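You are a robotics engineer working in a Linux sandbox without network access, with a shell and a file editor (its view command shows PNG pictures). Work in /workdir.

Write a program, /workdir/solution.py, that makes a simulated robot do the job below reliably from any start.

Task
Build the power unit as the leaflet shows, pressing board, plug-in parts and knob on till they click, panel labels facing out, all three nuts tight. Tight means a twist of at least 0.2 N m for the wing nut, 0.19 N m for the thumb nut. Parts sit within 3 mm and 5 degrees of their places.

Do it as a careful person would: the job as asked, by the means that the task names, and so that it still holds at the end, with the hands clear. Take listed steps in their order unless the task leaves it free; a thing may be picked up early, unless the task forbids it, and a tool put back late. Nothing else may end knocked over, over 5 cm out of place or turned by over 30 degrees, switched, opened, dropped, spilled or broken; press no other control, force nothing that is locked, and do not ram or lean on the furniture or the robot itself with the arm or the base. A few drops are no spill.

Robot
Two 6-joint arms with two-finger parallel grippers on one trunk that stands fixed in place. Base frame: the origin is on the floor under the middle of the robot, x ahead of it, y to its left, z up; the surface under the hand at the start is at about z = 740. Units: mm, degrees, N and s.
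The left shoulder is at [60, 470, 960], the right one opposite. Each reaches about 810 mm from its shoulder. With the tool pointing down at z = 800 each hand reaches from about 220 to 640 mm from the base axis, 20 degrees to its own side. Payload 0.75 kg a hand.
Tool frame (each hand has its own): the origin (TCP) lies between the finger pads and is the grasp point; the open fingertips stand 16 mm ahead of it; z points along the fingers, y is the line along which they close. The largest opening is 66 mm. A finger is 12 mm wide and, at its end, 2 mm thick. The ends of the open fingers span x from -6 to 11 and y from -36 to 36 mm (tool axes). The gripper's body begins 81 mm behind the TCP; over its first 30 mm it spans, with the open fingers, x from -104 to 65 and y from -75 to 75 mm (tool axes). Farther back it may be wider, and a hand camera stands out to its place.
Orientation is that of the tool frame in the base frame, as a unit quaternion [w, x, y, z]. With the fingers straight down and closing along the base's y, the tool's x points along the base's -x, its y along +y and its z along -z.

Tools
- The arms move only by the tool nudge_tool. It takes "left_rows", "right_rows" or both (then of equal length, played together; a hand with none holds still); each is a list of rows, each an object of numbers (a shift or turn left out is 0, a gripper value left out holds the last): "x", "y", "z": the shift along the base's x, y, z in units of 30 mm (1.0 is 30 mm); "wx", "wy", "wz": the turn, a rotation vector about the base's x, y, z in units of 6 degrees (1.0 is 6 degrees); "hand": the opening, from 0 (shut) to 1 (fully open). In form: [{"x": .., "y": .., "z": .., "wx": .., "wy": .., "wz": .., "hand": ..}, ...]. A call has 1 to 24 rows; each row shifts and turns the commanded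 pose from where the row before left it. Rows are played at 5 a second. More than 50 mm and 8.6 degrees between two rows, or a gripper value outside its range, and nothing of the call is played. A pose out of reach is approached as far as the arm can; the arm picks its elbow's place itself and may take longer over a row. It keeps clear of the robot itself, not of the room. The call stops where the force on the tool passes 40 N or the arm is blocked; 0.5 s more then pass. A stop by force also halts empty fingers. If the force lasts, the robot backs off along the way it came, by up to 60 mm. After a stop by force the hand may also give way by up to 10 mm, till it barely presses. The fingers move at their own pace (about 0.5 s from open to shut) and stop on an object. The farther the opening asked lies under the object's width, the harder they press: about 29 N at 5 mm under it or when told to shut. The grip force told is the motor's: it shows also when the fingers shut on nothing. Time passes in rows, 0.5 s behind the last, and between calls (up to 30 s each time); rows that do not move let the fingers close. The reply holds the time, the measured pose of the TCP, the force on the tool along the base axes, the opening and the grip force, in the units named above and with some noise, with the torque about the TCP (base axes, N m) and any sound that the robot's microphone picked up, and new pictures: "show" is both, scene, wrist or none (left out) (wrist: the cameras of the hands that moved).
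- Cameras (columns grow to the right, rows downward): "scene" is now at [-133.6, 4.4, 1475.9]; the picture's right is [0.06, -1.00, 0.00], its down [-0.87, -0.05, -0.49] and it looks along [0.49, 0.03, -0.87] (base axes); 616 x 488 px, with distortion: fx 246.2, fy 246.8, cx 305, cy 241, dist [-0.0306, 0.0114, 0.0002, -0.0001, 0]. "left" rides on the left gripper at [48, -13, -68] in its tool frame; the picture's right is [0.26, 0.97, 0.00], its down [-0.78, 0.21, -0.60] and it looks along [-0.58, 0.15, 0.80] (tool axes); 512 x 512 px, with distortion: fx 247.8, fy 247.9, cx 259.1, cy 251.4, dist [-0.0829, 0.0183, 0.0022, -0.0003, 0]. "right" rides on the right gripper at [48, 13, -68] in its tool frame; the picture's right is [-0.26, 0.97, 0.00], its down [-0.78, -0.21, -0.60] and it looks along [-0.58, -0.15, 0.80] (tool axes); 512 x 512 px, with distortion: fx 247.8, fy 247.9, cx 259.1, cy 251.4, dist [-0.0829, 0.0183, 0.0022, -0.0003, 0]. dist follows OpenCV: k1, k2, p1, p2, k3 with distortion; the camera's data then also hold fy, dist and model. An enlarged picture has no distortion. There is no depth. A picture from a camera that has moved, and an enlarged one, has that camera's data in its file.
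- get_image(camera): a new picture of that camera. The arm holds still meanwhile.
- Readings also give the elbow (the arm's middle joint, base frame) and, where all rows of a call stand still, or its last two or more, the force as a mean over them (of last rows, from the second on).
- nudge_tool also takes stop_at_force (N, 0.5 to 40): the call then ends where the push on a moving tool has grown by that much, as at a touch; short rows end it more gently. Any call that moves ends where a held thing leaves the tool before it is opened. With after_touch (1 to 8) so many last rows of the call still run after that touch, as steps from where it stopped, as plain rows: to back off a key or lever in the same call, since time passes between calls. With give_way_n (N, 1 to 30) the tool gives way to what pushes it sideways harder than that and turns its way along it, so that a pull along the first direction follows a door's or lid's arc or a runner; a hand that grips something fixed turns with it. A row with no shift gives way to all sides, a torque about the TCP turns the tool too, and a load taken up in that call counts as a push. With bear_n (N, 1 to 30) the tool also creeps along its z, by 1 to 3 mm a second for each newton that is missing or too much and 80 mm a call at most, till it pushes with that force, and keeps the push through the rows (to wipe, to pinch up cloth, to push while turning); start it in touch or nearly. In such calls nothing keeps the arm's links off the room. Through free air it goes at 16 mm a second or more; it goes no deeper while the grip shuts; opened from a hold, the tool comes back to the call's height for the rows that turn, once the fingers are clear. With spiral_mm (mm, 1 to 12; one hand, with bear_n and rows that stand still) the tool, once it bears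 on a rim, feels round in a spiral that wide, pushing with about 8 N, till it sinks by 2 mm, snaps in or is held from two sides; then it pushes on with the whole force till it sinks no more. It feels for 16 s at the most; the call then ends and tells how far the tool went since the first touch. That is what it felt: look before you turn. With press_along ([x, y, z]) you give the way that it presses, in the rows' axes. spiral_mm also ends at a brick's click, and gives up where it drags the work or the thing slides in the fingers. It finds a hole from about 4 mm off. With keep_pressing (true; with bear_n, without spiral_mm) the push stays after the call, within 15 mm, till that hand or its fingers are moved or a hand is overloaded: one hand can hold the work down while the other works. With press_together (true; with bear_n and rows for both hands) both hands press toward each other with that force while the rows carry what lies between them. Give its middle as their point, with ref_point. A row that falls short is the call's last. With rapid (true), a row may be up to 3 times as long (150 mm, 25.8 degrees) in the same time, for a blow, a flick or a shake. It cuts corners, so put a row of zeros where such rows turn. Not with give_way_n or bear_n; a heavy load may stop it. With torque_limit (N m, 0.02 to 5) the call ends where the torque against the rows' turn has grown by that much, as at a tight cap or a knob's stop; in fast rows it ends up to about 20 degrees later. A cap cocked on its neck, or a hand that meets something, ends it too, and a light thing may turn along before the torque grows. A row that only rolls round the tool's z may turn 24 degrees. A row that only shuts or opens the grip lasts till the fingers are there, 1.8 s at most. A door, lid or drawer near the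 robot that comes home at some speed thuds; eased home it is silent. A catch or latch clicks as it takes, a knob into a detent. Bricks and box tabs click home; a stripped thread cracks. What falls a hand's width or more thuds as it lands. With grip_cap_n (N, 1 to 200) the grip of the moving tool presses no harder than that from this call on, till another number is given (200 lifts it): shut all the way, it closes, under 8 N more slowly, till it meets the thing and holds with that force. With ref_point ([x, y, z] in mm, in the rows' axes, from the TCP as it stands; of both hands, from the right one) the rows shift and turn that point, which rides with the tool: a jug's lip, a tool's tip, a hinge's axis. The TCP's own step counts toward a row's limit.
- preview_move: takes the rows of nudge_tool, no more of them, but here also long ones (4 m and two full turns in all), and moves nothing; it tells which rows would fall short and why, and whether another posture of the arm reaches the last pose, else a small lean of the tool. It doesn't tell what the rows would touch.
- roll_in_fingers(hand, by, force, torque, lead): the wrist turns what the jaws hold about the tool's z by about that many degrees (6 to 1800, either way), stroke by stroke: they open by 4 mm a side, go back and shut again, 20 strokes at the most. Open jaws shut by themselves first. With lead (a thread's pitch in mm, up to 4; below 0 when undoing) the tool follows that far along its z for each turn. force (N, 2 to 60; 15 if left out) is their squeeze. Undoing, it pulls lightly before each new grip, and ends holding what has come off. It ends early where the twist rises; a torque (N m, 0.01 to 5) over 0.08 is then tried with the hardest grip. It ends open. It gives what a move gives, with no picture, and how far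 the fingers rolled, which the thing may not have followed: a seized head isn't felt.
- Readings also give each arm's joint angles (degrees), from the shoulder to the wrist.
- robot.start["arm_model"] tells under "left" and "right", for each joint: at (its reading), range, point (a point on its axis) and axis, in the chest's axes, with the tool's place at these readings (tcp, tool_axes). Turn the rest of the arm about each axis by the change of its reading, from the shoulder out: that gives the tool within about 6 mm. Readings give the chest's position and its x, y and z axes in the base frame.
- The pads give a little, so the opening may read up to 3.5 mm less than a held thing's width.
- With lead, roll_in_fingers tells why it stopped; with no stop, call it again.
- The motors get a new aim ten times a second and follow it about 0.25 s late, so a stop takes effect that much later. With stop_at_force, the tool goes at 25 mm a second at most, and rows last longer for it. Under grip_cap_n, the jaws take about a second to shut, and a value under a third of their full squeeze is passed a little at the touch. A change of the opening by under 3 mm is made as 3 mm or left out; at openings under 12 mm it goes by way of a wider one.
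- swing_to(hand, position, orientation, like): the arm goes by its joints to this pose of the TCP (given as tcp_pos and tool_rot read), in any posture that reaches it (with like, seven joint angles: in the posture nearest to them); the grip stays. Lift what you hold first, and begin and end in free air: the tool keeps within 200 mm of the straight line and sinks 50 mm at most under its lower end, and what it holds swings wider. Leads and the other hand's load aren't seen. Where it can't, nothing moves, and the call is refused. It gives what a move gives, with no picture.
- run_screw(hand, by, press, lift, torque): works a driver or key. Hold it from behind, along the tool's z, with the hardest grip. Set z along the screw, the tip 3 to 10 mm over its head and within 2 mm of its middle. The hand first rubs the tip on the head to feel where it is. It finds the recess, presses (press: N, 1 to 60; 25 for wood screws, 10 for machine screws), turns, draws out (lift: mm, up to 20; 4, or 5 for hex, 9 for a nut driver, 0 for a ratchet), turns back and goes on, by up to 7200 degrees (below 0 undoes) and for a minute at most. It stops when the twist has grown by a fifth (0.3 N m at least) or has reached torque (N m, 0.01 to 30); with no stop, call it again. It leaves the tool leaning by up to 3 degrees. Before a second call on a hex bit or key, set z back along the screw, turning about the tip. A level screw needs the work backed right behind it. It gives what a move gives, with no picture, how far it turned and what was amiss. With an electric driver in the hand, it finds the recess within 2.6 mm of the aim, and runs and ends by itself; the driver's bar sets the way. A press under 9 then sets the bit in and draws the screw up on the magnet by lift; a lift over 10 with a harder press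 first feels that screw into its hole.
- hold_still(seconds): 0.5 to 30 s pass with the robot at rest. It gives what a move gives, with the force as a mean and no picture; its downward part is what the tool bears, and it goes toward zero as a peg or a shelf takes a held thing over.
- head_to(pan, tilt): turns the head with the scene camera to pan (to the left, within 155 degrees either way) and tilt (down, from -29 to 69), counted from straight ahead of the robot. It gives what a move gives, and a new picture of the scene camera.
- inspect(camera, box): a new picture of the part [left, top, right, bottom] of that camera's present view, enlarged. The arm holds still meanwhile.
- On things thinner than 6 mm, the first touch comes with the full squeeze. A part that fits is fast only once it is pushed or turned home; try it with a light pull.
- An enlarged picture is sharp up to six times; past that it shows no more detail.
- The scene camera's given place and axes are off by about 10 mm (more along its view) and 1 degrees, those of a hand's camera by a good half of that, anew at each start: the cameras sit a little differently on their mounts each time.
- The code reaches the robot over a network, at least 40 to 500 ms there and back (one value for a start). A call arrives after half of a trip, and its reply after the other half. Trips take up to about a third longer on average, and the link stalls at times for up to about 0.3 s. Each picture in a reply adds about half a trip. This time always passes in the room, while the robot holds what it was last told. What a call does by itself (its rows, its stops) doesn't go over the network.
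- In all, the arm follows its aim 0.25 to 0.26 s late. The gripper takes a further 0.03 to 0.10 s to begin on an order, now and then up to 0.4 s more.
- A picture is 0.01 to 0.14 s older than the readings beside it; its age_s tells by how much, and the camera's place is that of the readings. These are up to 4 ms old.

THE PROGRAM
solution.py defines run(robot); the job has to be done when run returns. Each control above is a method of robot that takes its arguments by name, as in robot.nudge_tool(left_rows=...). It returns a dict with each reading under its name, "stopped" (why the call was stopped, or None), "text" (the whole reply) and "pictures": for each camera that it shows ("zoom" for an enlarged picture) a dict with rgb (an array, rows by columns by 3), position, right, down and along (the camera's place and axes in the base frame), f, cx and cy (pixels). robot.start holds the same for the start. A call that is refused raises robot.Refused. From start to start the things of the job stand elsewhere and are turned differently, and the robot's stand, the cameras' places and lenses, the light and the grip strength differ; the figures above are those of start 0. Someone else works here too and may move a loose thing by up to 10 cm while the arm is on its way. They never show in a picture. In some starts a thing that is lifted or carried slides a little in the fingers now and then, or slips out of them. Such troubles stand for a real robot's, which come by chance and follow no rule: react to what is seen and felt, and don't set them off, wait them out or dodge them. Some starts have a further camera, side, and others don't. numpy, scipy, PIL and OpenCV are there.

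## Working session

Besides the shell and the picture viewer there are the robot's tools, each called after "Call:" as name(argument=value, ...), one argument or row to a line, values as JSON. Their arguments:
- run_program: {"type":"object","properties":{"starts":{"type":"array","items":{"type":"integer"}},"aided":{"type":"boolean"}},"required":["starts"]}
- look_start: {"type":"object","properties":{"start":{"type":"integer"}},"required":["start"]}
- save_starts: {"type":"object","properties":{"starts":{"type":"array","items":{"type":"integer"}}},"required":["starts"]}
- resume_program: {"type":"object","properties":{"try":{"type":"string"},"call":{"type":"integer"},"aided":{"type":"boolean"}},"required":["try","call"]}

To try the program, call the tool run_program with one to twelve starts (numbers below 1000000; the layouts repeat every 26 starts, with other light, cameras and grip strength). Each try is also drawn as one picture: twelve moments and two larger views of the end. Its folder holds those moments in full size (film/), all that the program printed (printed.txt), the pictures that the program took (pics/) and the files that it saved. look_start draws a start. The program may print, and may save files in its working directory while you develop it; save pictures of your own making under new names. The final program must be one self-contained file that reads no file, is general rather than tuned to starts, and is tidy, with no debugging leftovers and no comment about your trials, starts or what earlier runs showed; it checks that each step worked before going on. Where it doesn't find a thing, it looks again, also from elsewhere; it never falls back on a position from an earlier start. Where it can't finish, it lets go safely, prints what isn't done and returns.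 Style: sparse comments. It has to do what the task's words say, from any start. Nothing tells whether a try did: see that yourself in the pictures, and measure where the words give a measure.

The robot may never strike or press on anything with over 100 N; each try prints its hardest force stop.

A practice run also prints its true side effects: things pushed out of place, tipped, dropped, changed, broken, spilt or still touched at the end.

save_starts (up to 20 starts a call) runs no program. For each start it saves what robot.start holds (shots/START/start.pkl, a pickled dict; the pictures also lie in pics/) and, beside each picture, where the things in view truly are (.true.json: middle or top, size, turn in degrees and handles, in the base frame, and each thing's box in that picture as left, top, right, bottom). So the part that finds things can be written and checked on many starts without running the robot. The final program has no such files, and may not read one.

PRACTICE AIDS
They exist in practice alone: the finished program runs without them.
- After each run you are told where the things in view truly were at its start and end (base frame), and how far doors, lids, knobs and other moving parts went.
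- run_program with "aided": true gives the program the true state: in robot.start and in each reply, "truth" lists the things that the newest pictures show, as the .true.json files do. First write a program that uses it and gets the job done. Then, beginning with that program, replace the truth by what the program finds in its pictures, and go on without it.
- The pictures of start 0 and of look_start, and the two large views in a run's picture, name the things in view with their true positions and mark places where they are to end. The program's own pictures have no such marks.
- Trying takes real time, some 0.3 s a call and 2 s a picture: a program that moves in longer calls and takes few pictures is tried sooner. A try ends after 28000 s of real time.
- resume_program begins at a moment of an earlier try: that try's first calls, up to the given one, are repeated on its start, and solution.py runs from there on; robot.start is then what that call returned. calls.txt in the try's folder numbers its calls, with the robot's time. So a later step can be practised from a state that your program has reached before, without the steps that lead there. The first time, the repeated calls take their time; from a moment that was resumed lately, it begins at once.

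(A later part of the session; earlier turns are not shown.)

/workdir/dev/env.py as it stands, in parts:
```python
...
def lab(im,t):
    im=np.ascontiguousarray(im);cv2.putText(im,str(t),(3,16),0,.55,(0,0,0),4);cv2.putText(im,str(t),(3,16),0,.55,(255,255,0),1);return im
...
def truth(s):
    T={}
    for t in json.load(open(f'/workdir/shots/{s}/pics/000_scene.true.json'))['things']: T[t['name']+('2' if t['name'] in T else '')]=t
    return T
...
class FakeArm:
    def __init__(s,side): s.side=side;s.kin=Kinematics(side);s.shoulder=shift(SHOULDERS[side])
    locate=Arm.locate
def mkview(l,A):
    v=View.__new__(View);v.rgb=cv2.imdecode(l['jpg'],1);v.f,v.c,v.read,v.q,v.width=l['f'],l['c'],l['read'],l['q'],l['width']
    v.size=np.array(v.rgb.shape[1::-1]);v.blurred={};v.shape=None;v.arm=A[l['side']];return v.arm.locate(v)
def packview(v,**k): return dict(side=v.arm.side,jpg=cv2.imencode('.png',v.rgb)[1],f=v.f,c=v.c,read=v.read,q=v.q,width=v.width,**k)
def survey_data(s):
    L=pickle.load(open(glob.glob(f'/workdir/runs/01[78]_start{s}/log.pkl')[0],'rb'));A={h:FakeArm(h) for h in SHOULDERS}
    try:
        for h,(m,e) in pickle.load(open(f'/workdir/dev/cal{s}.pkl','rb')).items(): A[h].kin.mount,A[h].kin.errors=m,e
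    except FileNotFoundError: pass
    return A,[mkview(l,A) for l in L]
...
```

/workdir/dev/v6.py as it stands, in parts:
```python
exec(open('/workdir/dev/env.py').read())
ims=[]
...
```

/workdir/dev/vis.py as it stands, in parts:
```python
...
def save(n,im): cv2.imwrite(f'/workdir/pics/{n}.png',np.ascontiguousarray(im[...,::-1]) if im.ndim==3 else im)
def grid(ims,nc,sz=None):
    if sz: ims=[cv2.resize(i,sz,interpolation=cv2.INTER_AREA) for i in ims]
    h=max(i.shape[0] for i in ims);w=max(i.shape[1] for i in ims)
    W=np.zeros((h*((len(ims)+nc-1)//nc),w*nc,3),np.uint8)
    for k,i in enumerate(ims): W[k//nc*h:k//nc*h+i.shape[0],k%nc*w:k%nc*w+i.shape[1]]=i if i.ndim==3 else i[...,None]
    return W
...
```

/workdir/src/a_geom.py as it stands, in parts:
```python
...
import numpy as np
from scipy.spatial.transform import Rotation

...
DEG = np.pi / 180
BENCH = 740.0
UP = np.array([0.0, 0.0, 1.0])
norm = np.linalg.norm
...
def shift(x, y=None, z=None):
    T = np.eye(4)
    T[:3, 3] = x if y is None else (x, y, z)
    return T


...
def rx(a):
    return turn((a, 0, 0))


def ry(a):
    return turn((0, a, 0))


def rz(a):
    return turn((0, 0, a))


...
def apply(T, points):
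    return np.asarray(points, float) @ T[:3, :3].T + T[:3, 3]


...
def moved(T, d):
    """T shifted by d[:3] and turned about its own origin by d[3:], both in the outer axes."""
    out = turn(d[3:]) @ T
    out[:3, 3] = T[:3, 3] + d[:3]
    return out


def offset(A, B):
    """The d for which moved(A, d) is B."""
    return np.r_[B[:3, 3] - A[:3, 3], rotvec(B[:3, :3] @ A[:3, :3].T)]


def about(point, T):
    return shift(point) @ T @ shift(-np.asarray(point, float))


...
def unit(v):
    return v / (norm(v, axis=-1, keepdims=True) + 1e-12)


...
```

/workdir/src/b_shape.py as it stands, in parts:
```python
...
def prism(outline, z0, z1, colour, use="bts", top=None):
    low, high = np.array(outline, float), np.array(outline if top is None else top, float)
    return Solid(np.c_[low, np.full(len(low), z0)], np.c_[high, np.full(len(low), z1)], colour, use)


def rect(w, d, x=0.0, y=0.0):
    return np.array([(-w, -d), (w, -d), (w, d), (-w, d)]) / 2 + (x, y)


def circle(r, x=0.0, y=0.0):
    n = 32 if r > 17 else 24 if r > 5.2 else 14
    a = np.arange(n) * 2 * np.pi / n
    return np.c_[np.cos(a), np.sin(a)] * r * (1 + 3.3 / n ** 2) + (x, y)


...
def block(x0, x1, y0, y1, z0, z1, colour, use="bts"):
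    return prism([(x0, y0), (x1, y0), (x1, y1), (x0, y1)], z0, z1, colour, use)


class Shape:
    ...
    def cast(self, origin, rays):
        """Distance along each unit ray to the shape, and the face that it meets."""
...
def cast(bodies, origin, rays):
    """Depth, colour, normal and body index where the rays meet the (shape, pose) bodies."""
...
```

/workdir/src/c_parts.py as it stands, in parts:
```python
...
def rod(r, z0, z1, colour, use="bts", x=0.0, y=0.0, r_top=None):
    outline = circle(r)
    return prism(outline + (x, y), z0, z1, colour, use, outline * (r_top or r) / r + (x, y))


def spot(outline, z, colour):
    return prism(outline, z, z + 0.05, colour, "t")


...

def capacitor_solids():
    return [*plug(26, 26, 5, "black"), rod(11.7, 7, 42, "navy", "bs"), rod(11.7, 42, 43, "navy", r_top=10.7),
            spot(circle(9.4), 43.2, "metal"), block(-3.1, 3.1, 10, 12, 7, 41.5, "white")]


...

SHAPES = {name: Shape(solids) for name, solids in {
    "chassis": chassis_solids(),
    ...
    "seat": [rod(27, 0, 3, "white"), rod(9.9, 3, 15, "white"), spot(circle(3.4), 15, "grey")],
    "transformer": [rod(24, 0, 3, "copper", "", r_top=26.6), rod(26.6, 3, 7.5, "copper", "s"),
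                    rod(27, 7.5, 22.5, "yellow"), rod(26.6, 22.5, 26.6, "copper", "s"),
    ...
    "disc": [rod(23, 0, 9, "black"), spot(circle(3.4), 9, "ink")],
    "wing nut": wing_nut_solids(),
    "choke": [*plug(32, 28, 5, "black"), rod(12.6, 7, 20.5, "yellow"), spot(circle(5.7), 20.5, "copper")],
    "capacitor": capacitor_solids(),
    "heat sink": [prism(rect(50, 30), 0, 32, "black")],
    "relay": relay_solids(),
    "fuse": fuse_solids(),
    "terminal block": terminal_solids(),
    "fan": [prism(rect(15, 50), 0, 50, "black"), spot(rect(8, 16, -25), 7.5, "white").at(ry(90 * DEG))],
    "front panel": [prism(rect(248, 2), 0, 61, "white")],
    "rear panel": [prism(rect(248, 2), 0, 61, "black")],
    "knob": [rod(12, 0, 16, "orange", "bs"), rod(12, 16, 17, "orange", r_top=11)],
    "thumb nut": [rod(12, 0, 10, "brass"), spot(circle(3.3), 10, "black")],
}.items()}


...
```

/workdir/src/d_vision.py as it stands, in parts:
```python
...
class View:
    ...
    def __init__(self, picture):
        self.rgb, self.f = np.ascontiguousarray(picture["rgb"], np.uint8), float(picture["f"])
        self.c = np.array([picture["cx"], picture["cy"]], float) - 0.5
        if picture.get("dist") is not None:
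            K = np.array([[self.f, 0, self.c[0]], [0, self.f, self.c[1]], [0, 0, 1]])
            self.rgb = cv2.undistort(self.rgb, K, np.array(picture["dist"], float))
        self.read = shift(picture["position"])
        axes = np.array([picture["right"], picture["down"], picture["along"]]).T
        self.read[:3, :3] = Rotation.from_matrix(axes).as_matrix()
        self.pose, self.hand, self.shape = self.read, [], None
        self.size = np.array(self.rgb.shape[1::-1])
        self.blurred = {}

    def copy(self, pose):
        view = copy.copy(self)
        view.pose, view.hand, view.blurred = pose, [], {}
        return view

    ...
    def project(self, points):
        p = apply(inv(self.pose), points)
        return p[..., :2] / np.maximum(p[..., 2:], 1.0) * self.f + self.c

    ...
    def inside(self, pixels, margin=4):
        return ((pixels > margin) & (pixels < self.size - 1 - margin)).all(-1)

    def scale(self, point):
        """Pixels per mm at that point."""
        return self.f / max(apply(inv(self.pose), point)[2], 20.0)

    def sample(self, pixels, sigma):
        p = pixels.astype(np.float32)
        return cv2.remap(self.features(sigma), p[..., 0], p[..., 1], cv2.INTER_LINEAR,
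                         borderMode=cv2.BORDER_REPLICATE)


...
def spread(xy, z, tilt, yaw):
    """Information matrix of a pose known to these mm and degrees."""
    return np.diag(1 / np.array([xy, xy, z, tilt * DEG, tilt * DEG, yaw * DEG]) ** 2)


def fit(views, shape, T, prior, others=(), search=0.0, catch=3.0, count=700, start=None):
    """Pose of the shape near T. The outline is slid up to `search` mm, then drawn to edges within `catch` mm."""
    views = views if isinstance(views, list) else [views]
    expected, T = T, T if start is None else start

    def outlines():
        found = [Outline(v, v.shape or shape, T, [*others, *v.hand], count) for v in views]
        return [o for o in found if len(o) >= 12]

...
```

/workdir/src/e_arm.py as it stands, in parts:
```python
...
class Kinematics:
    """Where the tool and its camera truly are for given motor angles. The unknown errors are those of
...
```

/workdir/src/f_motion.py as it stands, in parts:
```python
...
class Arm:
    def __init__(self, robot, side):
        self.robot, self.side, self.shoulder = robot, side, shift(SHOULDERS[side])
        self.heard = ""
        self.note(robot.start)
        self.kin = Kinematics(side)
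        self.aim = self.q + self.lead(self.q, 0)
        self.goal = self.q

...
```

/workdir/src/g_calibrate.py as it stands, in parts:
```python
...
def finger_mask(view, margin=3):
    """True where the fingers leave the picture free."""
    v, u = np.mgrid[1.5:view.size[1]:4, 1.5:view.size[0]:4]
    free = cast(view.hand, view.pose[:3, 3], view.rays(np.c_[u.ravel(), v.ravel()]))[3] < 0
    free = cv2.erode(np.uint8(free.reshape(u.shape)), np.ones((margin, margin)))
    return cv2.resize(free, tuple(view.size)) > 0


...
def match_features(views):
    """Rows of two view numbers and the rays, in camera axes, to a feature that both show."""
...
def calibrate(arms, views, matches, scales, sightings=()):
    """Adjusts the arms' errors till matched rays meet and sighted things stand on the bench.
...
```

View /workdir/pics/c1.png

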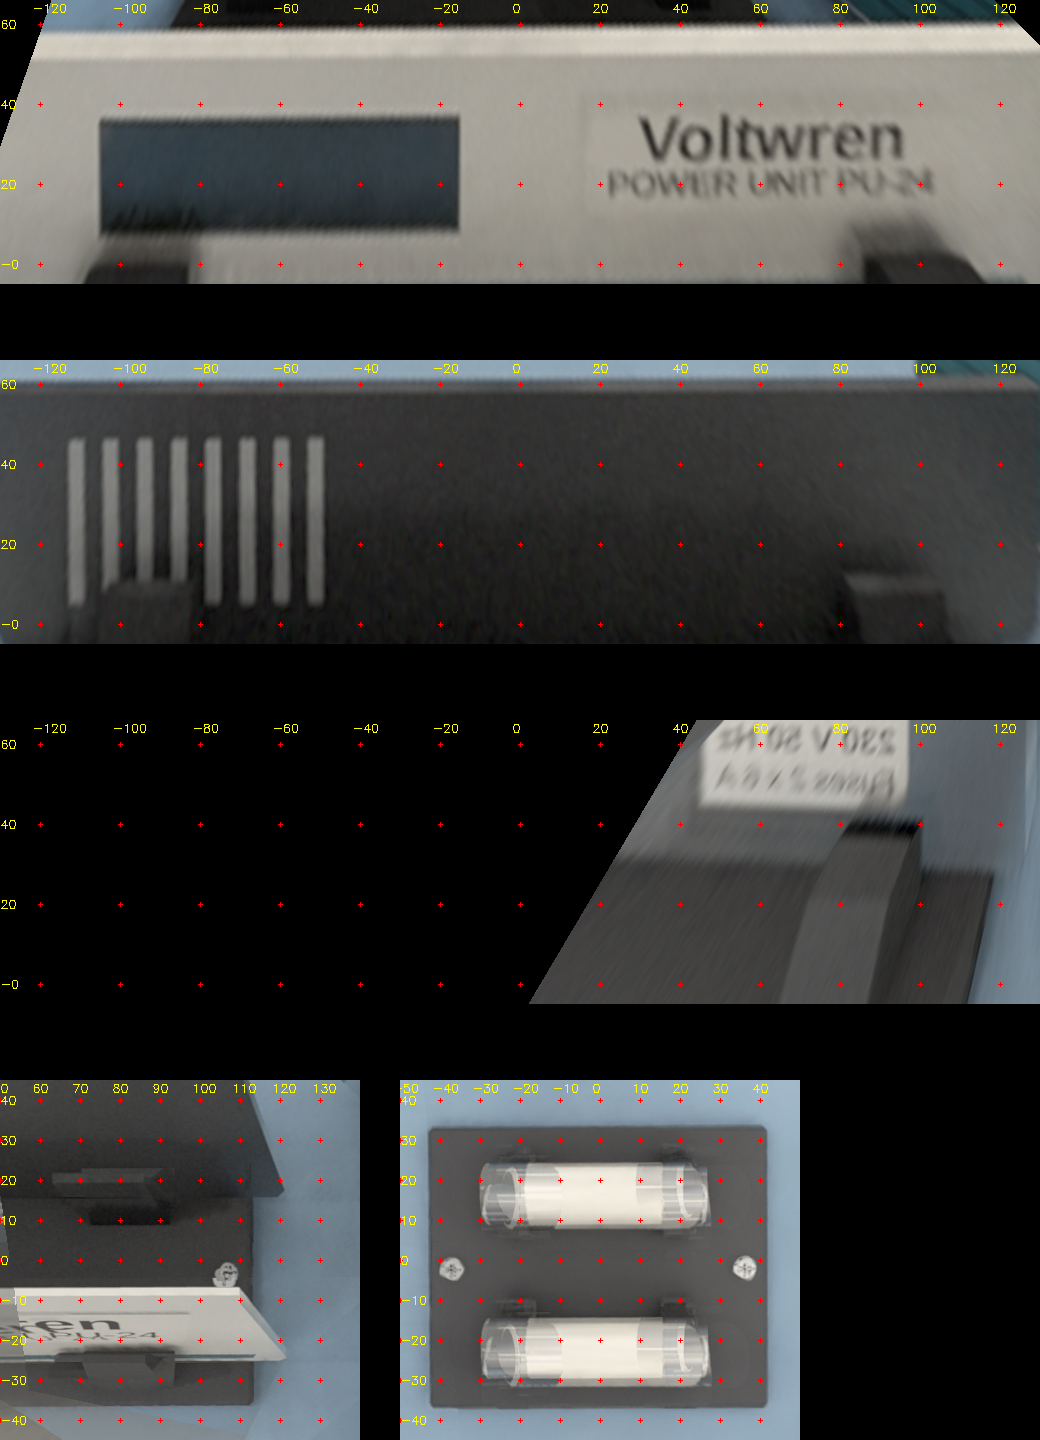

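```bash
cd /workdir; python3 - <<'EOF'
s=open('src/c_parts.py').read()
s=s.replace('''SHAPES = {name''','''def panel_solids(colour, prints):
    plate = prism([(-121, 0), (121, 0), (124, 3), (124, 61), (-124, 61), (-124, 3)], -1, 1, colour)
    return [s.at(rx(90 * DEG)) for s in (plate, *prints)]


def stand_solids(length, width, x, y, gap, clip, height):
    return [prism(rect(length, width), 0, 4, "black"),
            *[prism(rect(clip, 3, i * x, j * y + k * gap), 4, height, "black", "")
              for i, j, k in product((-1, 1), repeat=3)]]


SHAPES = {name''')
s=s.replace('''[prism(rect(248, 2), 0, 61, "white")]''','''panel_solids("white", [spot(rect(84, 28, -56, 33), 1.2, "black")])''')
s=s.replace('''[prism(rect(248, 2), 0, 61, "black")]''','''panel_solids("black", [prism(rect(50, 24, 70, 32), -1.1, -1, "white", "b"),
                                         *[prism(rect(3.5, 38, x, 32), -1.1, 1.1, "grey", "")
                                           for x in range(-104, -47, 8)]])''')
s=s.replace('''}.items()}
''','''    "rack": stand_solids(230, 66, 84, 20, 4.5, 20, 18),
    "fuse holder": stand_solids(84, 70, 19.5, 18, 9, 9, 17),
    "leaflet": [block(0, 350, -210, 210, -3, 0, "white").at(shift(0, 0, 2) @ ry(-60 * DEG))],
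}.items()}
''')
s=s.replace('''rod(12, 0, 16, "orange", "bs"), rod(12, 16, 17, "orange", r_top=11)''','''rod(12, 0, 17, "orange", "bs"), rod(12, 17, 18, "orange", r_top=11)''')
s=s.replace('''[rod(12, 0, 10, "brass"), spot(circle(3.3), 10, "black")]''','''[rod(12, 0, 13, "brass"), spot(circle(3.3), 13, "black")]''')
open('src/c_parts.py','w').write(s)
s=open('src/a_geom.py').read()
s=s.replace("from scipy.spatial.transform","from scipy.spatial import ConvexHull\nfrom scipy.spatial.transform")
open('src/a_geom.py','w').write(s)
EOF
cat > src/h_find.py <<'EOF'


# ---------------------------------------------------------------- finding things by their colours

def likeness_table():
    """For each colour code, how much it looks like each colour of the palette in any shade."""
    look = (np.indices((32, 32, 32)).reshape(3, -1).T * 8 + 3.5) @ OPPONENT.T
    tint, own = look[:, None, 1:] / (look[:, None, :1] + 0.12), LOOKS[:, 1:] / (LOOKS[:, :1] + 0.12)
    strength = norm(own, axis=1)
    paler = ((tint - own) * unit(own)).sum(2)
    aside = norm(tint - own - paler[..., None] * unit(own), axis=2)
    shade = np.log((look[:, :1] + 0.1) / (LOOKS[:, 0] + 0.1))
    off = ((paler / (0.15 + 0.2 * np.maximum(strength - 0.4, 0))) ** 2 + (aside / (0.14 + 0.03 * strength)) ** 2
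           + (np.maximum(abs(shade + 0.17) - 0.38, 0) / 0.15) ** 2)
    return np.float32(np.vstack([1 / (1 + (off / 2.5) ** 2), np.zeros(len(LOOKS))]))


LIKENESS = likeness_table()
HIDDEN = len(LIKENESS) - 1


def colour_codes(view):
    """The picture's colours, balanced by the blue of the bench, with the fingers hidden."""
    if view.codes is None:
        r, g, b = sample = np.float32(view.rgb[::4, ::4]).reshape(-1, 3).T + 1
        blue = (abs((b - r) / (b + r) - 0.25) < 0.12) & (abs(g - 0.45 * r - 0.55 * b) < 0.06 * g) & (g > 60)
        if blue.mean() > 0.06:
            view.arm.balance = np.float32(PALETTE["bench"] / np.median(sample[:, blue], 1))
        level = np.uint16(np.minimum(cv2.GaussianBlur(view.rgb, (0, 0), 0.6) * view.arm.balance, 255)) >> 3
        view.codes = np.where(finger_mask(view), level @ np.uint16([1024, 32, 1]), np.uint16(HIDDEN))
    return view.codes


def codes_at(view, codes, points):
    pixels = view.project(points)
    u, v = np.moveaxis(np.clip(np.rint(pixels), 0, view.size - 1).astype(int), -1, 0)
    return np.where(view.inside(pixels, 1), codes[v, u], HIDDEN)


def pixels_on(view, shape, T, count, margin=0.0):
    corners = view.project(apply(T, shape.corners))
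    low, high = (np.clip(c, 0, view.size - 1) for c in (corners.min(0) - margin, corners.max(0) + margin))
    step = max(1, int(np.sqrt(np.prod(high - low) / count)))
    return np.mgrid[int(low[0]):int(high[0]) + 1:step, int(low[1]):int(high[1]) + 1:step].reshape(2, -1).T


def agreement(views, shape, T, others=()):
    """The share of the shape's pixels that have its colours."""
    good, total = 0.0, 10.0
    for view in views:
        pixels = pixels_on(view, shape, T, 500)
        _, colour, _, who = cast([(shape, T), *others], view.pose[:3, 3], view.rays(pixels))
        codes = colour_codes(view)[pixels[:, 1], pixels[:, 0]]
        shown = (who == 0) & (codes != HIDDEN)
        good, total = good + LIKENESS[codes[shown], colour[shown]].sum(), total + shown.sum()
    return good / total


def rests(shape, sides):
    """The poses in which the shape lies on z = 0 with one of these sides (x, y, z; X, Y, Z opposite) up."""
    poses, faces = [], ConvexHull(shape.corners).equations
    for side in sides:
        up = np.eye(3)["xyz".index(side.lower())] * (1 if side.islower() else -1)
        face = faces[np.argmax((faces[:, :3] @ up) / (faces[:, :3] @ shape.middle + faces[:, 3]))]
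        T = np.eye(4)
        if side != "z":
            T[:3, :3] = Rotation.align_vectors(UP, -face[:3])[0].as_matrix()
            T[:3, 3] = -np.r_[apply(T, shape.middle)[:2], apply(T, shape.corners)[:, 2].min()]
        poses.append(T)
    return poses


class Finder:
    """Searches a set of views for things that lie on the bench."""

    CELLS = np.moveaxis(np.mgrid[140:900:4, -700:1000:4], 0, -1).astype(float)

    def __init__(self, views):
        self.views, self.known, self.sweeps = views, [], {}
        self.codes = [colour_codes(view).copy() for view in views]
        self.random = np.random.default_rng(0)
        share, seen = self.sweep(0, LIKENESS[:, COLOUR["bench"]])
        self.bare = (share > 0.45) & (seen > 0.3)

    def sweep(self, z, table):
        """For each cell of the plane z over the bench, the mean of the table over the views that show it."""
        if z not in self.sweeps:
            points, layers = np.dstack([self.CELLS, np.full(self.CELLS.shape[:2], BENCH + z)]).reshape(-1, 3), []
            for view in self.views:
                pixels, to = view.project(points), points - view.pose[:3, 3]
                cells = np.flatnonzero(view.inside(pixels, 1) & (-to[:, 2] > 0.45 * norm(to, axis=1)))
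                weight = np.minimum(-to[cells, 2] / norm(to[cells], axis=1) ** 2 * 400, 1.5)
                layers.append((cells, np.int32(np.rint(pixels[cells]) @ (1, view.size[0])), np.float32(weight)))
            self.sweeps[z] = layers
        total, seen = np.zeros((2, self.CELLS.size // 2), np.float32)
        for codes, (cells, pixels, weight) in zip(self.codes, self.sweeps[z]):
            codes = codes.ravel()[pixels]
            total[cells] += weight * table[codes]
            seen[cells] += weight * (codes != HIDDEN)
        return (total / (seen + 0.3)).reshape(self.CELLS.shape[:2]), seen.reshape(self.CELLS.shape[:2])

    def explain(self, shape, T, wholly=False):
        """Hides the pixels that this thing accounts for."""
        self.known.append((shape, T))
        for view, codes in zip(self.views, self.codes):
            v, u = np.mgrid[1.5:view.size[1]:4, 1.5:view.size[0]:4]
            _, colour, _, who = cast([(shape, T)], view.pose[:3, 3], view.rays(np.c_[u.ravel(), v.ravel()]))
            for c in np.unique(colour[who == 0]):
                area = cv2.dilate(np.uint8((who == 0) & (colour == c)).reshape(u.shape), np.ones((3, 3)))
                area = cv2.resize(area, tuple(view.size), interpolation=cv2.INTER_NEAREST) > 0
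                codes[area] = np.where(wholly | (LIKENESS[codes[area], c] > 0.15), HIDDEN, codes[area])

    def best_views(self, shape, T, count):
        points = apply(T, shape.middle + np.vstack([np.eye(3), -np.eye(3)]) * (shape.high - shape.low) * 0.35)
        worth = [np.mean(codes_at(view, codes, points) != HIDDEN) ** 2 * view.scale(points.mean(0))
                 for view, codes in zip(self.views, self.codes)]
        return [i for i in np.argsort(worth)[:-count - 1:-1] if worth[i] > 0.25 * max(worth)]

    def peaks(self, shape, points, colours, area, count):
        shares = np.bincount(colours, minlength=len(LOOKS)) / len(colours)
        share = self.sweep(int(np.clip(round(np.median(points[:, 2]) / 8), 0, 3)) * 8,
                           (LIKENESS * np.sqrt(shares / shares.max())).max(1))[0] * area
        size = np.sqrt(points[:, :2].std(0).prod()) / 4
        heat = cv2.GaussianBlur(share, (0, 0), size) - 0.7 * cv2.GaussianBlur(share, (0, 0), 2.5 * size)
        least = max(0.4 * heat.max(), 0.03)
        while count and heat.max() > least:
            peak = self.CELLS.reshape(-1, 2)[heat.argmax()]
            heat[norm(self.CELLS - peak, axis=2) < 1.2 * shape.radius] = 0
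            count -= 1
            yield peak

    def lay(self, shape, rest, surface, peak):
        """The place and turn near the peak in which the surface's colours are matched best."""
        points, normals, colours = surface
        middle = np.r_[points[:, :2].mean(0), 0]
        chosen = self.best_views(shape, shift(np.r_[peak, BENCH] - middle) @ rest, 7)
        weights = np.bincount(colours)[colours] ** -0.3
        wide = np.array([0.2 * shape.radius + 2] * 2 + [0.4])
        tries = np.c_[peak + wide[:2] * self.random.normal(size=(300, 2)) * 0.6, np.linspace(0, 2 * np.pi, 300)]
        for narrow in (0.5, 0.3, 0.15, 0.07, 0):
            R = Rotation.from_rotvec(tries[:, 2:] * UP).as_matrix().transpose(0, 2, 1)
            world = (points - middle) @ R + np.c_[tries[:, :2], np.full(len(R), BENCH)][:, None]
            good, total = 0.0, 0.2 * weights.sum()
            for i in chosen:
                codes = codes_at(self.views[i], self.codes[i], world)
                facing = weights * (((normals @ R) * (self.views[i].pose[:3, 3] - world)).sum(2) > 20)
                good += (LIKENESS[codes, colours] * facing).sum(1)
                total += (np.where(codes == HIDDEN, 0.15, 1) * facing).sum(1)
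            score = good / total + np.zeros(len(tries))
            best = tries[np.argsort(-score)[:12]]
            tries = np.repeat(best, 10, 0) + narrow * wide * self.random.normal(size=(120, 3))
            tries[::10] = best
        return score.max(), shift(*best[0, :2], BENCH) @ rz(best[0, 2]) @ shift(-middle) @ rest

    def surface(self, shape, rest):
        found = []
        for a in np.arange(5) * 72 * DEG + 0.3:
            eye = 1000 * np.array([np.cos(a), np.sin(a), 1.3])
            rays = unit(apply(rest, self.random.uniform(shape.low - 3, shape.high + 3, (45, 3))) - eye)
            depth, colour, normal, who = cast([(shape, rest)], eye, rays)
            found.append((eye + rays[who == 0] * depth[who == 0, None], normal[who == 0], colour[who == 0]))
        return [np.concatenate(x) for x in zip(*found)]

    def find(self, shape, lying, area, turns=(0,)):
        """Fits of the shape in the cells of the area, the best first."""
        laid = []
        for rest in lying:
            surface = self.surface(shape, rest)
            laid += [self.lay(shape, rest, surface, peak) for peak in self.peaks(shape, surface[0], surface[2], area, 5)]
        laid.sort(key=lambda x: -x[0])
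        found = []
        for (score, T), a in product(laid[:3 + len(lying)], turns):
            T = about(apply(T, shape.middle), rz(a)) @ T
            views = [self.views[i] for i in self.best_views(shape, T, 4)]
            if views and score > 0.7 * laid[0][0]:
                f = fit(views, shape, T, spread(15, 1.5, 0.3, 20), self.known, catch=3 + shape.radius / 15, count=250)
                f.score = float(np.sqrt(f.score * agreement(views, shape, f.pose, self.known)))
                found.append(f)
        return sorted(found, key=lambda f: -f.score)
EOF
sed -i 's/self.pose, self.hand, self.shape = self.read, \[\], None/self.pose, self.hand, self.shape, self.codes = self.read, [], None, None/' src/d_vision.py
sed -i 's/        self.heard = ""$/        self.heard, self.balance = "", np.ones(3, np.float32)/' src/f_motion.py
sed -i 's/v.shape=None;/v.shape=v.codes=None;/; s/s.side=side;s.kin/s.balance=np.ones(3);s.side=side;s.kin/' dev/env.py
cat > dev/d1.py <<'EOF'
exec(open('/workdir/dev/env.py').read())
def together(name,*parts): return Shape(SHAPES[name].solids+[s.at(T) for n,T in parts for s in SHAPES[n].solids])
SH=dict(SHAPES);SH['rack']=together('rack',('front panel',shift(0,-20,4)),('rear panel',shift(0,20,4)));SH['fuse holder']=together('fuse holder',('fuse',shift(0,-18,8)),('fuse',shift(0,18,8)))
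ORDER=[('leaflet','z',1),('lid','z',1),('board','z',1),('chassis','z',1),('rack','z',1),('fuse holder','z',1),('transformer','z',1),('seat','z',1),('relay','zxy',1),('capacitor','zx',2),('terminal block','zy',1),('knob','z',1),('choke','z',1),('thumb nut','z',2),('disc','z',1),('fan','z',1),('heat sink','z',1),('wing nut','z',1)]
for s in map(int,sys.argv[1:]):
    A,V=survey_data(s);t0=time.time();F=Finder(V);out=[];txt=''
    bare=cv2.morphologyEx(np.uint8(F.bare),cv2.MORPH_OPEN,np.ones((5,5)));n,l,st,_=cv2.connectedComponentsWithStats(bare)
    area=np.zeros_like(bare);cv2.fillConvexPoly(area,cv2.convexHull(cv2.findNonZero(np.uint8(l==1+st[1:,4].argmax()))),1);area=cv2.dilate(area,np.ones((3,3)))
    for name,sides,n in ORDER:
        sh=SH[name];t1=time.time();f=F.find(sh,rests(sh,sides),area,(0,np.pi) if name in('lid','board','chassis','rack') else (0,));g=[]
        for x in f:
            if all(norm(apply(x.pose,sh.middle)-apply(y.pose,sh.middle))>15 for y in g): g.append(x)
        for x in g[:n]: F.explain(sh,x.pose,name=='leaflet');out.append((name,x.pose))
        txt+=f'{name[:5]} '+'/'.join(f'{x.score*100:.0f}' for x in g[:n+1])+' '
        for v in V: v.blurred={}
    print(s,round(time.time()-t0),txt);pickle.dump(out,open(f'dev/found{s}.pkl','wb'))
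    X,Y=np.mgrid[900:140:-2,950:-600:-2];P=np.stack([X,Y,X*0+741],-1).reshape(-1,3);eye=np.array([500,150,1e5])
    _,c,_,who=cast([(SH[n],T) for n,T in out],eye,unit(P-eye));im=np.uint8(list(PALETTE.values()))[c].reshape(*X.shape,3)
    b=F.bare[np.clip((X-140)//4,0,189),(Y+700)//4];im[(who.reshape(X.shape)<0)&~b]=(90,0,90);save(f'f{s}',lab(im,s))
EOF
python3 dev/d1.py 18 5 12 20 > /tmp/a 2>&1 & python3 dev/d1.py 4 9 24 1; wait; cat /tmp/a
```

```text
4 19 leafl 24/18 lid 97/57 board 68 chass 75/50 rack 82/14 fuse  88 trans 70 seat 87/59 relay 76 capac 73/65/31 termi 61 knob 84 choke 75/29 thumb 87/81/34 disc 84/29 fan 81/59 heat  81/64 wing  58/57 
9 13 leafl 27 lid 98/49 board 68 chass 80/35 rack 86 fuse  88 trans 75 seat 96/45 relay 76 capac 68/64/37 termi 79 knob 84 choke 73 thumb 83/50/44 disc 92 fan 84 heat  70 wing  60/56 
24 14 leafl 28 lid 97/43 board 69 chass 86/35 rack 82 fuse  89 trans 62 seat 96/53 relay 78/0 capac 62/41/34 termi 78 knob 81 choke 73/29 thumb 79/37 disc 90/38 fan 83/4 heat  63/58 wing  64/64 
1 17 leafl 26 lid 98/60 board 69 chass 80/47 rack 83 fuse  87 trans 73 seat 96/54 relay 77 capac 72/66/36 termi 7/5 knob 85 choke 67/26 thumb 79/41/38 disc 89/45 fan 83/47 heat  72/57 wing  61/61 
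18 17 leafl 22/17 lid 92/68 board 73 chass 83/36 rack 80/28 fuse  88/0 trans 76 seat 95/52 relay 79 capac 69/69/13 termi 77 knob 87 choke 75/24 thumb 72/38/33 disc 85/59 fan 83/61 heat  67/64 wing  62/60 
5 14 leafl 28/16 lid 97/48 board 69 chass 81/28 rack 84/24 fuse  89 trans 77 seat 98/53 relay 75/6 capac 72/63/34 termi 74 knob 85 choke 62 thumb 84/80/50 disc 93/23 fan 81/8 heat  66/13 wing  43/43 
12 13 leafl 32/29 lid 98/34 board 67 chass 59/22 rack 86 fuse  87 trans 74 seat 96/41 relay 70/18 capac 62/32/32 termi 72 knob 81 choke 69 thumb 79/76/41 disc 86/46 fan 75/59 heat  71/61 wing  64/63 
20 14 leafl 30/15 lid 97/51 board 72 chass 80/25 rack 84 fuse  85 trans 68 seat 90/52 relay 75/24 capac 71/41/31 termi 78 knob 82 choke 72/19 thumb 81/44/37 disc 90/43 fan 82/66 heat  84/68 wing  61/47 
```

```bash
cd /workdir; cat > dev/show.py <<'EOF'
exec(open('/workdir/dev/env.py').read())
save('c1',grid([cv2.imread(f'pics/f{s}.png')[...,::-1] for s in sys.argv[1:]],2))
EOF
python3 dev/show.py 18 12 20 1
```

```text
(no output)
```

View /workdir/pics/c1.png

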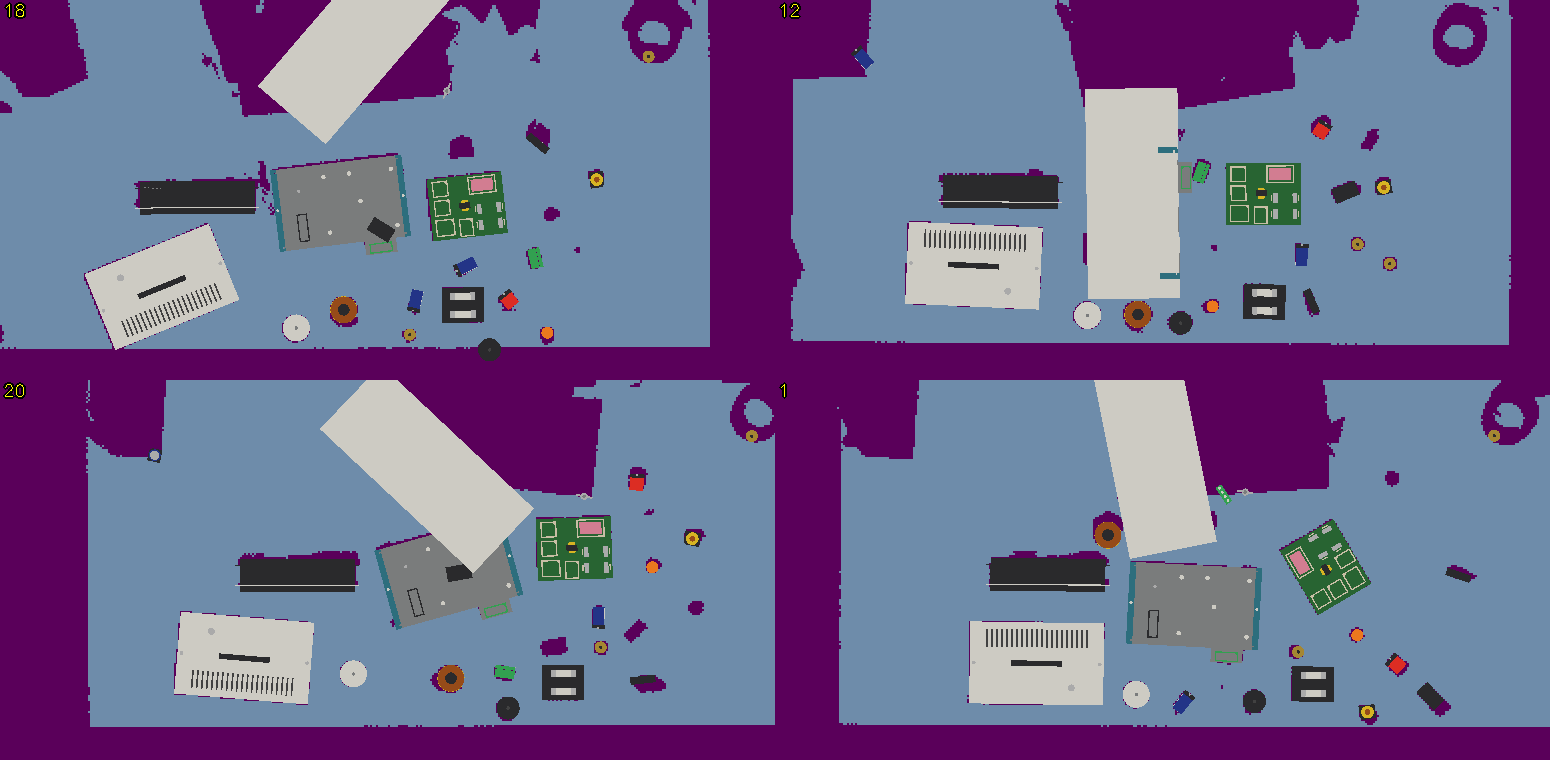

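```bash
cd /workdir; cat >> src/h_find.py <<'EOF'


def find_leaflet(views, matches):
    """The leaflet's pose, from the leaning plane on which most of the matched features lie."""
    T, (i, j) = np.array([view.pose for view in views]), matches[:, :2].T.astype(int)
    a, b = np.einsum("nij,nj->ni", T[i, :3, :3], matches[:, 2:5]), np.einsum("nij,nj->ni", T[j, :3, :3], matches[:, 5:])
    base, normal = T[j, :3, 3] - T[i, :3, 3], np.cross(a, b)
    points = T[i, :3, 3] + a * ((np.cross(base, b) * normal).sum(1) / (norm(normal, axis=1) ** 2 + 1e-9))[:, None]
    points = points[(abs((unit(normal) * base).sum(1)) < 1.5) & (norm(normal, axis=1) > 0.15)
                    & (abs(points - (700, 150, BENCH + 180)) < (300, 600, 160)).all(1)] - BENCH * UP
    best = []
    for yaw in np.arange(-45, 45, 0.5) * DEG:
        p = apply(rz(-yaw), points)
        p[:, 0] -= p[:, 2] / np.tan(LEAFLET_LEAN)
        near = abs(p[:, None, 0] - p[:, 0]) < 3
        if near.sum(1).max(initial=0) > len(best):
            best, facing = p[near[near.sum(1).argmax()]], yaw
    if len(best) > 30:
        return rz(facing) @ shift(best[:, 0].mean(), np.percentile(best[:, 1], (1, 99)).mean(), BENCH)
EOF
python3 - <<'EOF'
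s=open('src/c_parts.py').read()
s=s.replace('''.at(shift(0, 0, 2) @ ry(-60 * DEG))''','''.at(ry(-LEAFLET_LEAN))''').replace("SHAPES = {name","LEAFLET_LEAN = 60 * DEG\nSHAPES = {name").replace("block(0, 350, -210, 210,","block(0, 350, -215, 215,")
open('src/c_parts.py','w').write(s)
s=open('src/h_find.py').read()
s=s.replace('''        self.bare = (share > 0.45) & (seen > 0.3)
''','''        self.bare = (share > 0.45) & (seen > 0.3)

    def bench(self):
        """The cells of the bench, and those of them that large things cover or hide."""
        _, labels, stats, _ = cv2.connectedComponentsWithStats(cv2.morphologyEx(np.uint8(self.bare), cv2.MORPH_OPEN, disk(2)))
        open_top, top = np.uint8(labels == 1 + stats[1:, 4].argmax()), np.zeros(labels.shape, np.uint8)
        cv2.fillConvexPoly(top, cv2.convexHull(cv2.findNonZero(open_top)), 1)
        return top > 0, open_top > 0

    def covered(self):
        """The cells under the things that are explained."""
        eye = np.array([500, 150, 1e5])
        points = np.c_[self.CELLS.reshape(-1, 2), np.full(self.CELLS.size // 2, BENCH)]
        return cast(self.known, eye, unit(points - eye))[3].reshape(self.bare.shape) >= 0
''')
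s=s.replace('''class Finder:''','''def disk(radius):
    return cv2.getStructuringElement(cv2.MORPH_ELLIPSE, (2 * radius + 1,) * 2)


def grown(mask, cells):
    return (cv2.dilate if cells > 0 else cv2.erode)(np.uint8(mask), disk(abs(cells))) > 0


class Finder:''')
open('src/h_find.py','w').write(s)
s=open('dev/d1.py').read()
a=s.index("    bare=cv2");b=s.index("    for name,sides")
s=s[:a]+'''    top,opn=F.bench();T=find_leaflet(V,match_features(V));F.explain(SH['leaflet'],T,True);out.append(('leaflet',T));TR=truth(s)
'''+s[b:]
s=s.replace("('leaflet','z',1),","")
s=s.replace("        sh=SH[name];","""        area=grown(top,1)&~F.covered()
        if SH[name].radius<50: area&=~grown(grown(~grown(opn|F.covered(),1)&~(F.bare&grown(opn,4)),-9),13)|(F.CELLS[...,0]<550)
        sh=SH[name];""")
s=s.replace("        for v in V: v.blurred={}","""        for x in g[:n]:
            c=apply(x.pose,sh.middle);t=[t for k,t in TR.items() if name in k]
            if t:
                t=min(t,key=lambda t:norm(c-t['centre']));e=norm(c-t['centre'])
                if e>5 and name!='transformer': txt+=f'(!{e:.0f}) '
        for v in V: v.blurred={}""")
open('dev/d1.py','w').write(s)
EOF
python3 dev/d1.py 18 5 12 20 > /tmp/a 2>&1 & python3 dev/d1.py 4 9 24 1; wait; cat /tmp/a;python3 dev/show.py 18 12 20 1 4 24 5 9
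```

```text
4 18 lid 97 (!7) board 68 (!6) chass 75 (!6) rack 62/37 fuse  88 trans 76 seat 87/52 (!6) relay 76/28 (!5) capac 73/65/30 (!8) (!8) termi 63 knob 85 choke 74 (!7) thumb 88/81 disc 85/44 fan 81/43 (!8) heat  64/53 wing  75/52 
9 16 lid 98 (!7) board 68 (!5) chass 80 (!6) rack 86/42 fuse  88 trans 75 seat 96/50 (!6) relay 76 capac 67/64/32 termi 76 knob 84 choke 73/20 (!6) thumb 83/80 disc 92 fan 84 (!5) heat  70 (!7) wing  51/48 
24 17 lid 97 board 69 chass 86 rack 81 fuse  89 trans 73 seat 96 relay 78 (!6) capac 66/62/40 (!6) (!5) termi 78 knob 81 choke 73 (!6) thumb 80/79 disc 90/30 fan 84/19 (!6) heat  62/25 (!6) wing  47/46 
1 19 lid 98 board 69 chass 80 rack 83/65 fuse  87 trans 74 seat 96 relay 77 capac 72/67/36 termi 79 knob 85 choke 64 thumb 80/76 disc 89/46 fan 83/47 heat  72 wing  47/45 
18 20 lid 93/30 (!6) board 73 chass 82 (!5) rack 80 fuse  88 trans 76 seat 95/44 relay 79 capac 69/69/14 termi 78 knob 87 choke 73 thumb 78/72 disc 86/46 fan 83/51 heat  64/5 wing  51/49 
5 16 lid 97/32 board 69 chass 78 rack 84/64 fuse  89 trans 74 seat 97 relay 75 capac 72/63/31 (!73) termi 74 knob 85 choke 73 thumb 83/80/50 disc 93 fan 81 heat  66 (!5) wing  53/41 (!526) 
12 17 lid 98/34 (!7) board 67 (!6) chass 83 (!7) rack 86/34 fuse  87 trans 75 seat 96 (!5) relay 70 (!7) capac 62/58/12 (!7) (!7) termi 72 knob 81 choke 69 (!7) thumb 79/76 disc 86/0 (!6) fan 75/21 heat  68/0 (!6) wing  46/45 
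20 15 lid 97 board 72 chass 81 rack 71/69 fuse  85 trans 68 seat 90/42 relay 75 capac 71/69/39 termi 77 knob 82 choke 72 thumb 82/80 disc 90/43 fan 82/58 heat  68/44 wing  49/45 
```

```bash
cd /workdir; cat >> src/g_calibrate.py <<'EOF'


def sightings_of(views, shape, T, others):
    seen = []
    for k, view in enumerate(views):
        if view.inside(view.project(apply(T, shape.middle)), -60) and view.scale(T[:3, 3]) > 0.55:
            f = fit(view, shape, T, spread(8, 8, 3, 3), others, catch=4, count=400)
            if f.score > 0.55 and f.count > 40:
                seen.append((k, inv(view.pose) @ f.pose, blunt(f.info, spread(0.3, 0.5, 0.25, 0.15))))
            view.blurred = {}
    return seen, T
EOF
python3 - <<'EOF'
s=open('src/d_vision.py').read()
s=s.replace('''def fit(views''','''def blunt(info, limit):
    """The information that is left when an error with the information `limit` is added."""
    return info - info @ np.linalg.solve(info + limit, info)


def fit(views''')
open('src/d_vision.py','w').write(s)
EOF
cat > dev/d2.py <<'EOF'
exec(open('/workdir/dev/env.py').read())
Kinematics.SPREAD[6:12]=[1]*3+[.4*DEG]*3
E=[]
for s in map(int,sys.argv[1:]):
    A,V=survey_data(s);t0=time.time();out=pickle.load(open(f'dev/found{s}.pkl','rb'));M=match_features(V);TR=truth(s)
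    use=[(n,T) for n,T in out if n in('lid','board','chassis','seat','fuse holder')]
    S=[sightings_of(V,SHAPES[n],T,[(SHAPES[m],X) for m,X in out if m!=n]) for n,T in use]
    inl=calibrate(A.values(),V,M,[.2,.15,.15,.15],S);print(s,round(inl,2),round(time.time()-t0))
    for (n,T),(seen,_) in zip(use,S):
        if not seen or n=='fuse holder': continue
        d=np.array([offset(T,V[k].pose@r) for k,r,i in seen]);H=sum(i for k,r,i in seen)+1e-6*np.eye(6);m=np.linalg.solve(H,sum(i@x for x,(k,r,i) in zip(d,seen)));X=moved(T,m);t=[t for k,t in TR.items() if n in k and 'ring' not in k][0]
        print('  ',n,len(seen),(apply(X,SHAPES[n].middle)-t['centre'])[:2],round(X[2,3]-740,1),X[:2,2]/DEG,'sd',(1.5*np.median(abs(d-m),0)*U)[[0,1,2,5]])
    E.append([a.kin.errors for a in A.values()])
    pickle.dump({h:(a.kin.mount,a.kin.errors) for h,a in A.items()},open(f'dev/cal{s}.pkl','wb'))
E=np.array(E)/Kinematics.SPREAD
print(E.mean(0).reshape(2,6,6));print(E.reshape(-1,36).std(0).reshape(6,6))
EOF
python3 dev/d2.py 18 5 12 20 4 9 24 1
```

```text
18 0.52 4
   lid 8 [-6.24  1.23] 2.4 [-0.28 -0.13] sd [0.12 0.28 0.86 0.07]
   board 10 [-3.2   1.59] 3.0 [-0.04 -0.02] sd [0.36 0.32 0.85 0.09]
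   chassis 12 [-4.96  1.55] 2.5 [-0.06  0.12] sd [0.31 0.33 0.63 0.07]
   seat 8 [-4.66  0.51] 1.9 [ 0.19 -0.14] sd [0.59 0.99 1.15 0.48]
5 0.46 4
   lid 10 [ 1.74 -1.52] 3.0 [-0.37  0.04] sd [0.14 0.29 0.37 0.12]
   board 10 [-0.73 -1.76] 3.7 [-0.12 -0.16] sd [0.09 0.27 0.44 0.23]
   chassis 9 [ 0.41 -1.62] 3.0 [-0.36 -0.12] sd [1.52 0.42 1.43 0.29]
   seat 11 [ 1.68 -1.08] 2.3 [-0.25 -0.08] sd [0.22 0.43 1.18 0.28]
12 0.51 4
   lid 9 [ 5.84 -3.26] -0.0 [ 0.02 -0.33] sd [0.18 0.33 0.56 0.06]
   board 12 [ 1.03 -4.39] -2.6 [ 0.13 -0.19] sd [0.64 0.38 1.31 0.12]
   chassis 15 [ 3.27 -5.38] -2.4 [ 0.09 -0.33] sd [0.6  0.91 0.77 0.11]
   seat 8 [ 3.35 -2.07] -1.4 [ 0.22 -0.29] sd [0.21 0.41 0.51 0.12]
20 0.56 4
   lid 11 [-1.54  0.87] 2.7 [-0.23  0.05] sd [0.14 0.15 0.35 0.12]
   board 11 [1.35 1.75] 3.1 [-0.07 -0.2 ] sd [0.3  0.28 1.16 0.12]
   chassis 12 [0.69 1.64] 2.8 [-0.36  0.03] sd [0.26 0.36 0.43 0.1 ]
   seat 7 [-1.21  0.92] 2.2 [-0.25 -0.24] sd [0.26 0.57 0.69 0.23]
4 0.51 5
   lid 11 [-2.99  4.67] 2.5 [-0.16 -0.1 ] sd [0.26 0.53 0.98 0.1 ]
   board 13 [-1.74  3.34] 4.3 [-0.27 -0.07] sd [0.46 0.33 0.6  0.12]
   chassis 8 [-1.85  3.97] 4.3 [-0.12  0.45] sd [0.61 1.12 0.77 0.25]
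   seat 7 [-2.64  3.81] 2.0 [-0.03 -0.34] sd [1.06 2.3  2.48 0.29]
9 0.43 4
   lid 11 [ 6.46 -1.72] 3.4 [-0.33 -0.02] sd [0.17 0.26 0.29 0.05]
   board 10 [-0.86 -3.98] 4.2 [-0.37 -0.19] sd [0.36 0.36 0.44 0.16]
   chassis 11 [ 1.99 -3.64] 3.4 [-0.41  0.05] sd [0.58 0.66 0.69 0.12]
   seat 8 [ 4.01 -1.26] 2.5 [-0.35 -0.12] sd [0.23 0.54 0.75 0.19]
24 0.51 4
   lid 11 [1.26 0.47] 0.6 [ 0.14 -0.1 ] sd [0.16 0.18 0.48 0.05]
   board 10 [3.52 0.51] 0.4 [0.15 0.13] sd [0.14 0.07 0.46 0.21]
   chassis 13 [2.74 0.66] -0.5 [-0.1   0.04] sd [0.32 0.29 0.54 0.18]
   seat 13 [1.62 0.42] -0.3 [ 0.05 -0.1 ] sd [0.36 1.08 1.37 0.31]
1 0.49 4
   lid 12 [1.96 0.18] 1.7 [-0.    0.14] sd [0.32 0.5  0.49 0.06]
   board 11 [-0.92 -0.83] 1.4 [0.12 0.11] sd [0.33 0.36 0.61 0.05]
   chassis 12 [ 0.31 -0.43] 1.3 [-0.15 -0.13] sd [0.63 0.65 1.33 0.14]
   seat 5 [1.06 0.18] 1.8 [ 0.14 -0.06] sd [0.49 0.83 0.53 0.2 ]
[[[ 0.06  0.17 -0.13  0.19  0.33 -0.05]
  [-0.14  0.25  0.37  0.32 -0.41  0.01]
  [-0.15 -0.32 -0.06  0.06  0.07  0.67]
  [ 0.    0.03 -0.08  0.21 -0.31 -0.16]
  [-0.04  0.05 -0.32  0.17 -0.09 -0.06]
  [ 0.07  0.21  0.12 -0.04  0.01 -0.08]]

 [[-0.06 -0.17  0.59 -0.18  0.68 -0.02]
  [-0.05 -0.53  0.05 -0.45 -0.18  0.1 ]
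  [-0.06 -0.21 -0.18 -0.03  0.17 -0.5 ]
  [ 0.    0.06  0.02 -0.13  0.1  -0.13]
  [ 0.08 -0.04 -0.21 -0.07  0.23 -0.04]
  [-0.01 -0.16 -0.12  0.41  0.04  0.03]]]
[[0.12 0.87 0.5  0.42 0.64 0.24]
 [0.29 0.44 0.51 0.4  0.28 0.08]
 [0.8  0.26 0.23 0.85 0.38 0.81]
 [0.   0.16 0.26 0.46 0.51 0.32]
 [0.33 0.31 0.39 0.24 0.42 0.15]
 [0.32 0.35 0.28 0.33 0.25 0.12]]
```

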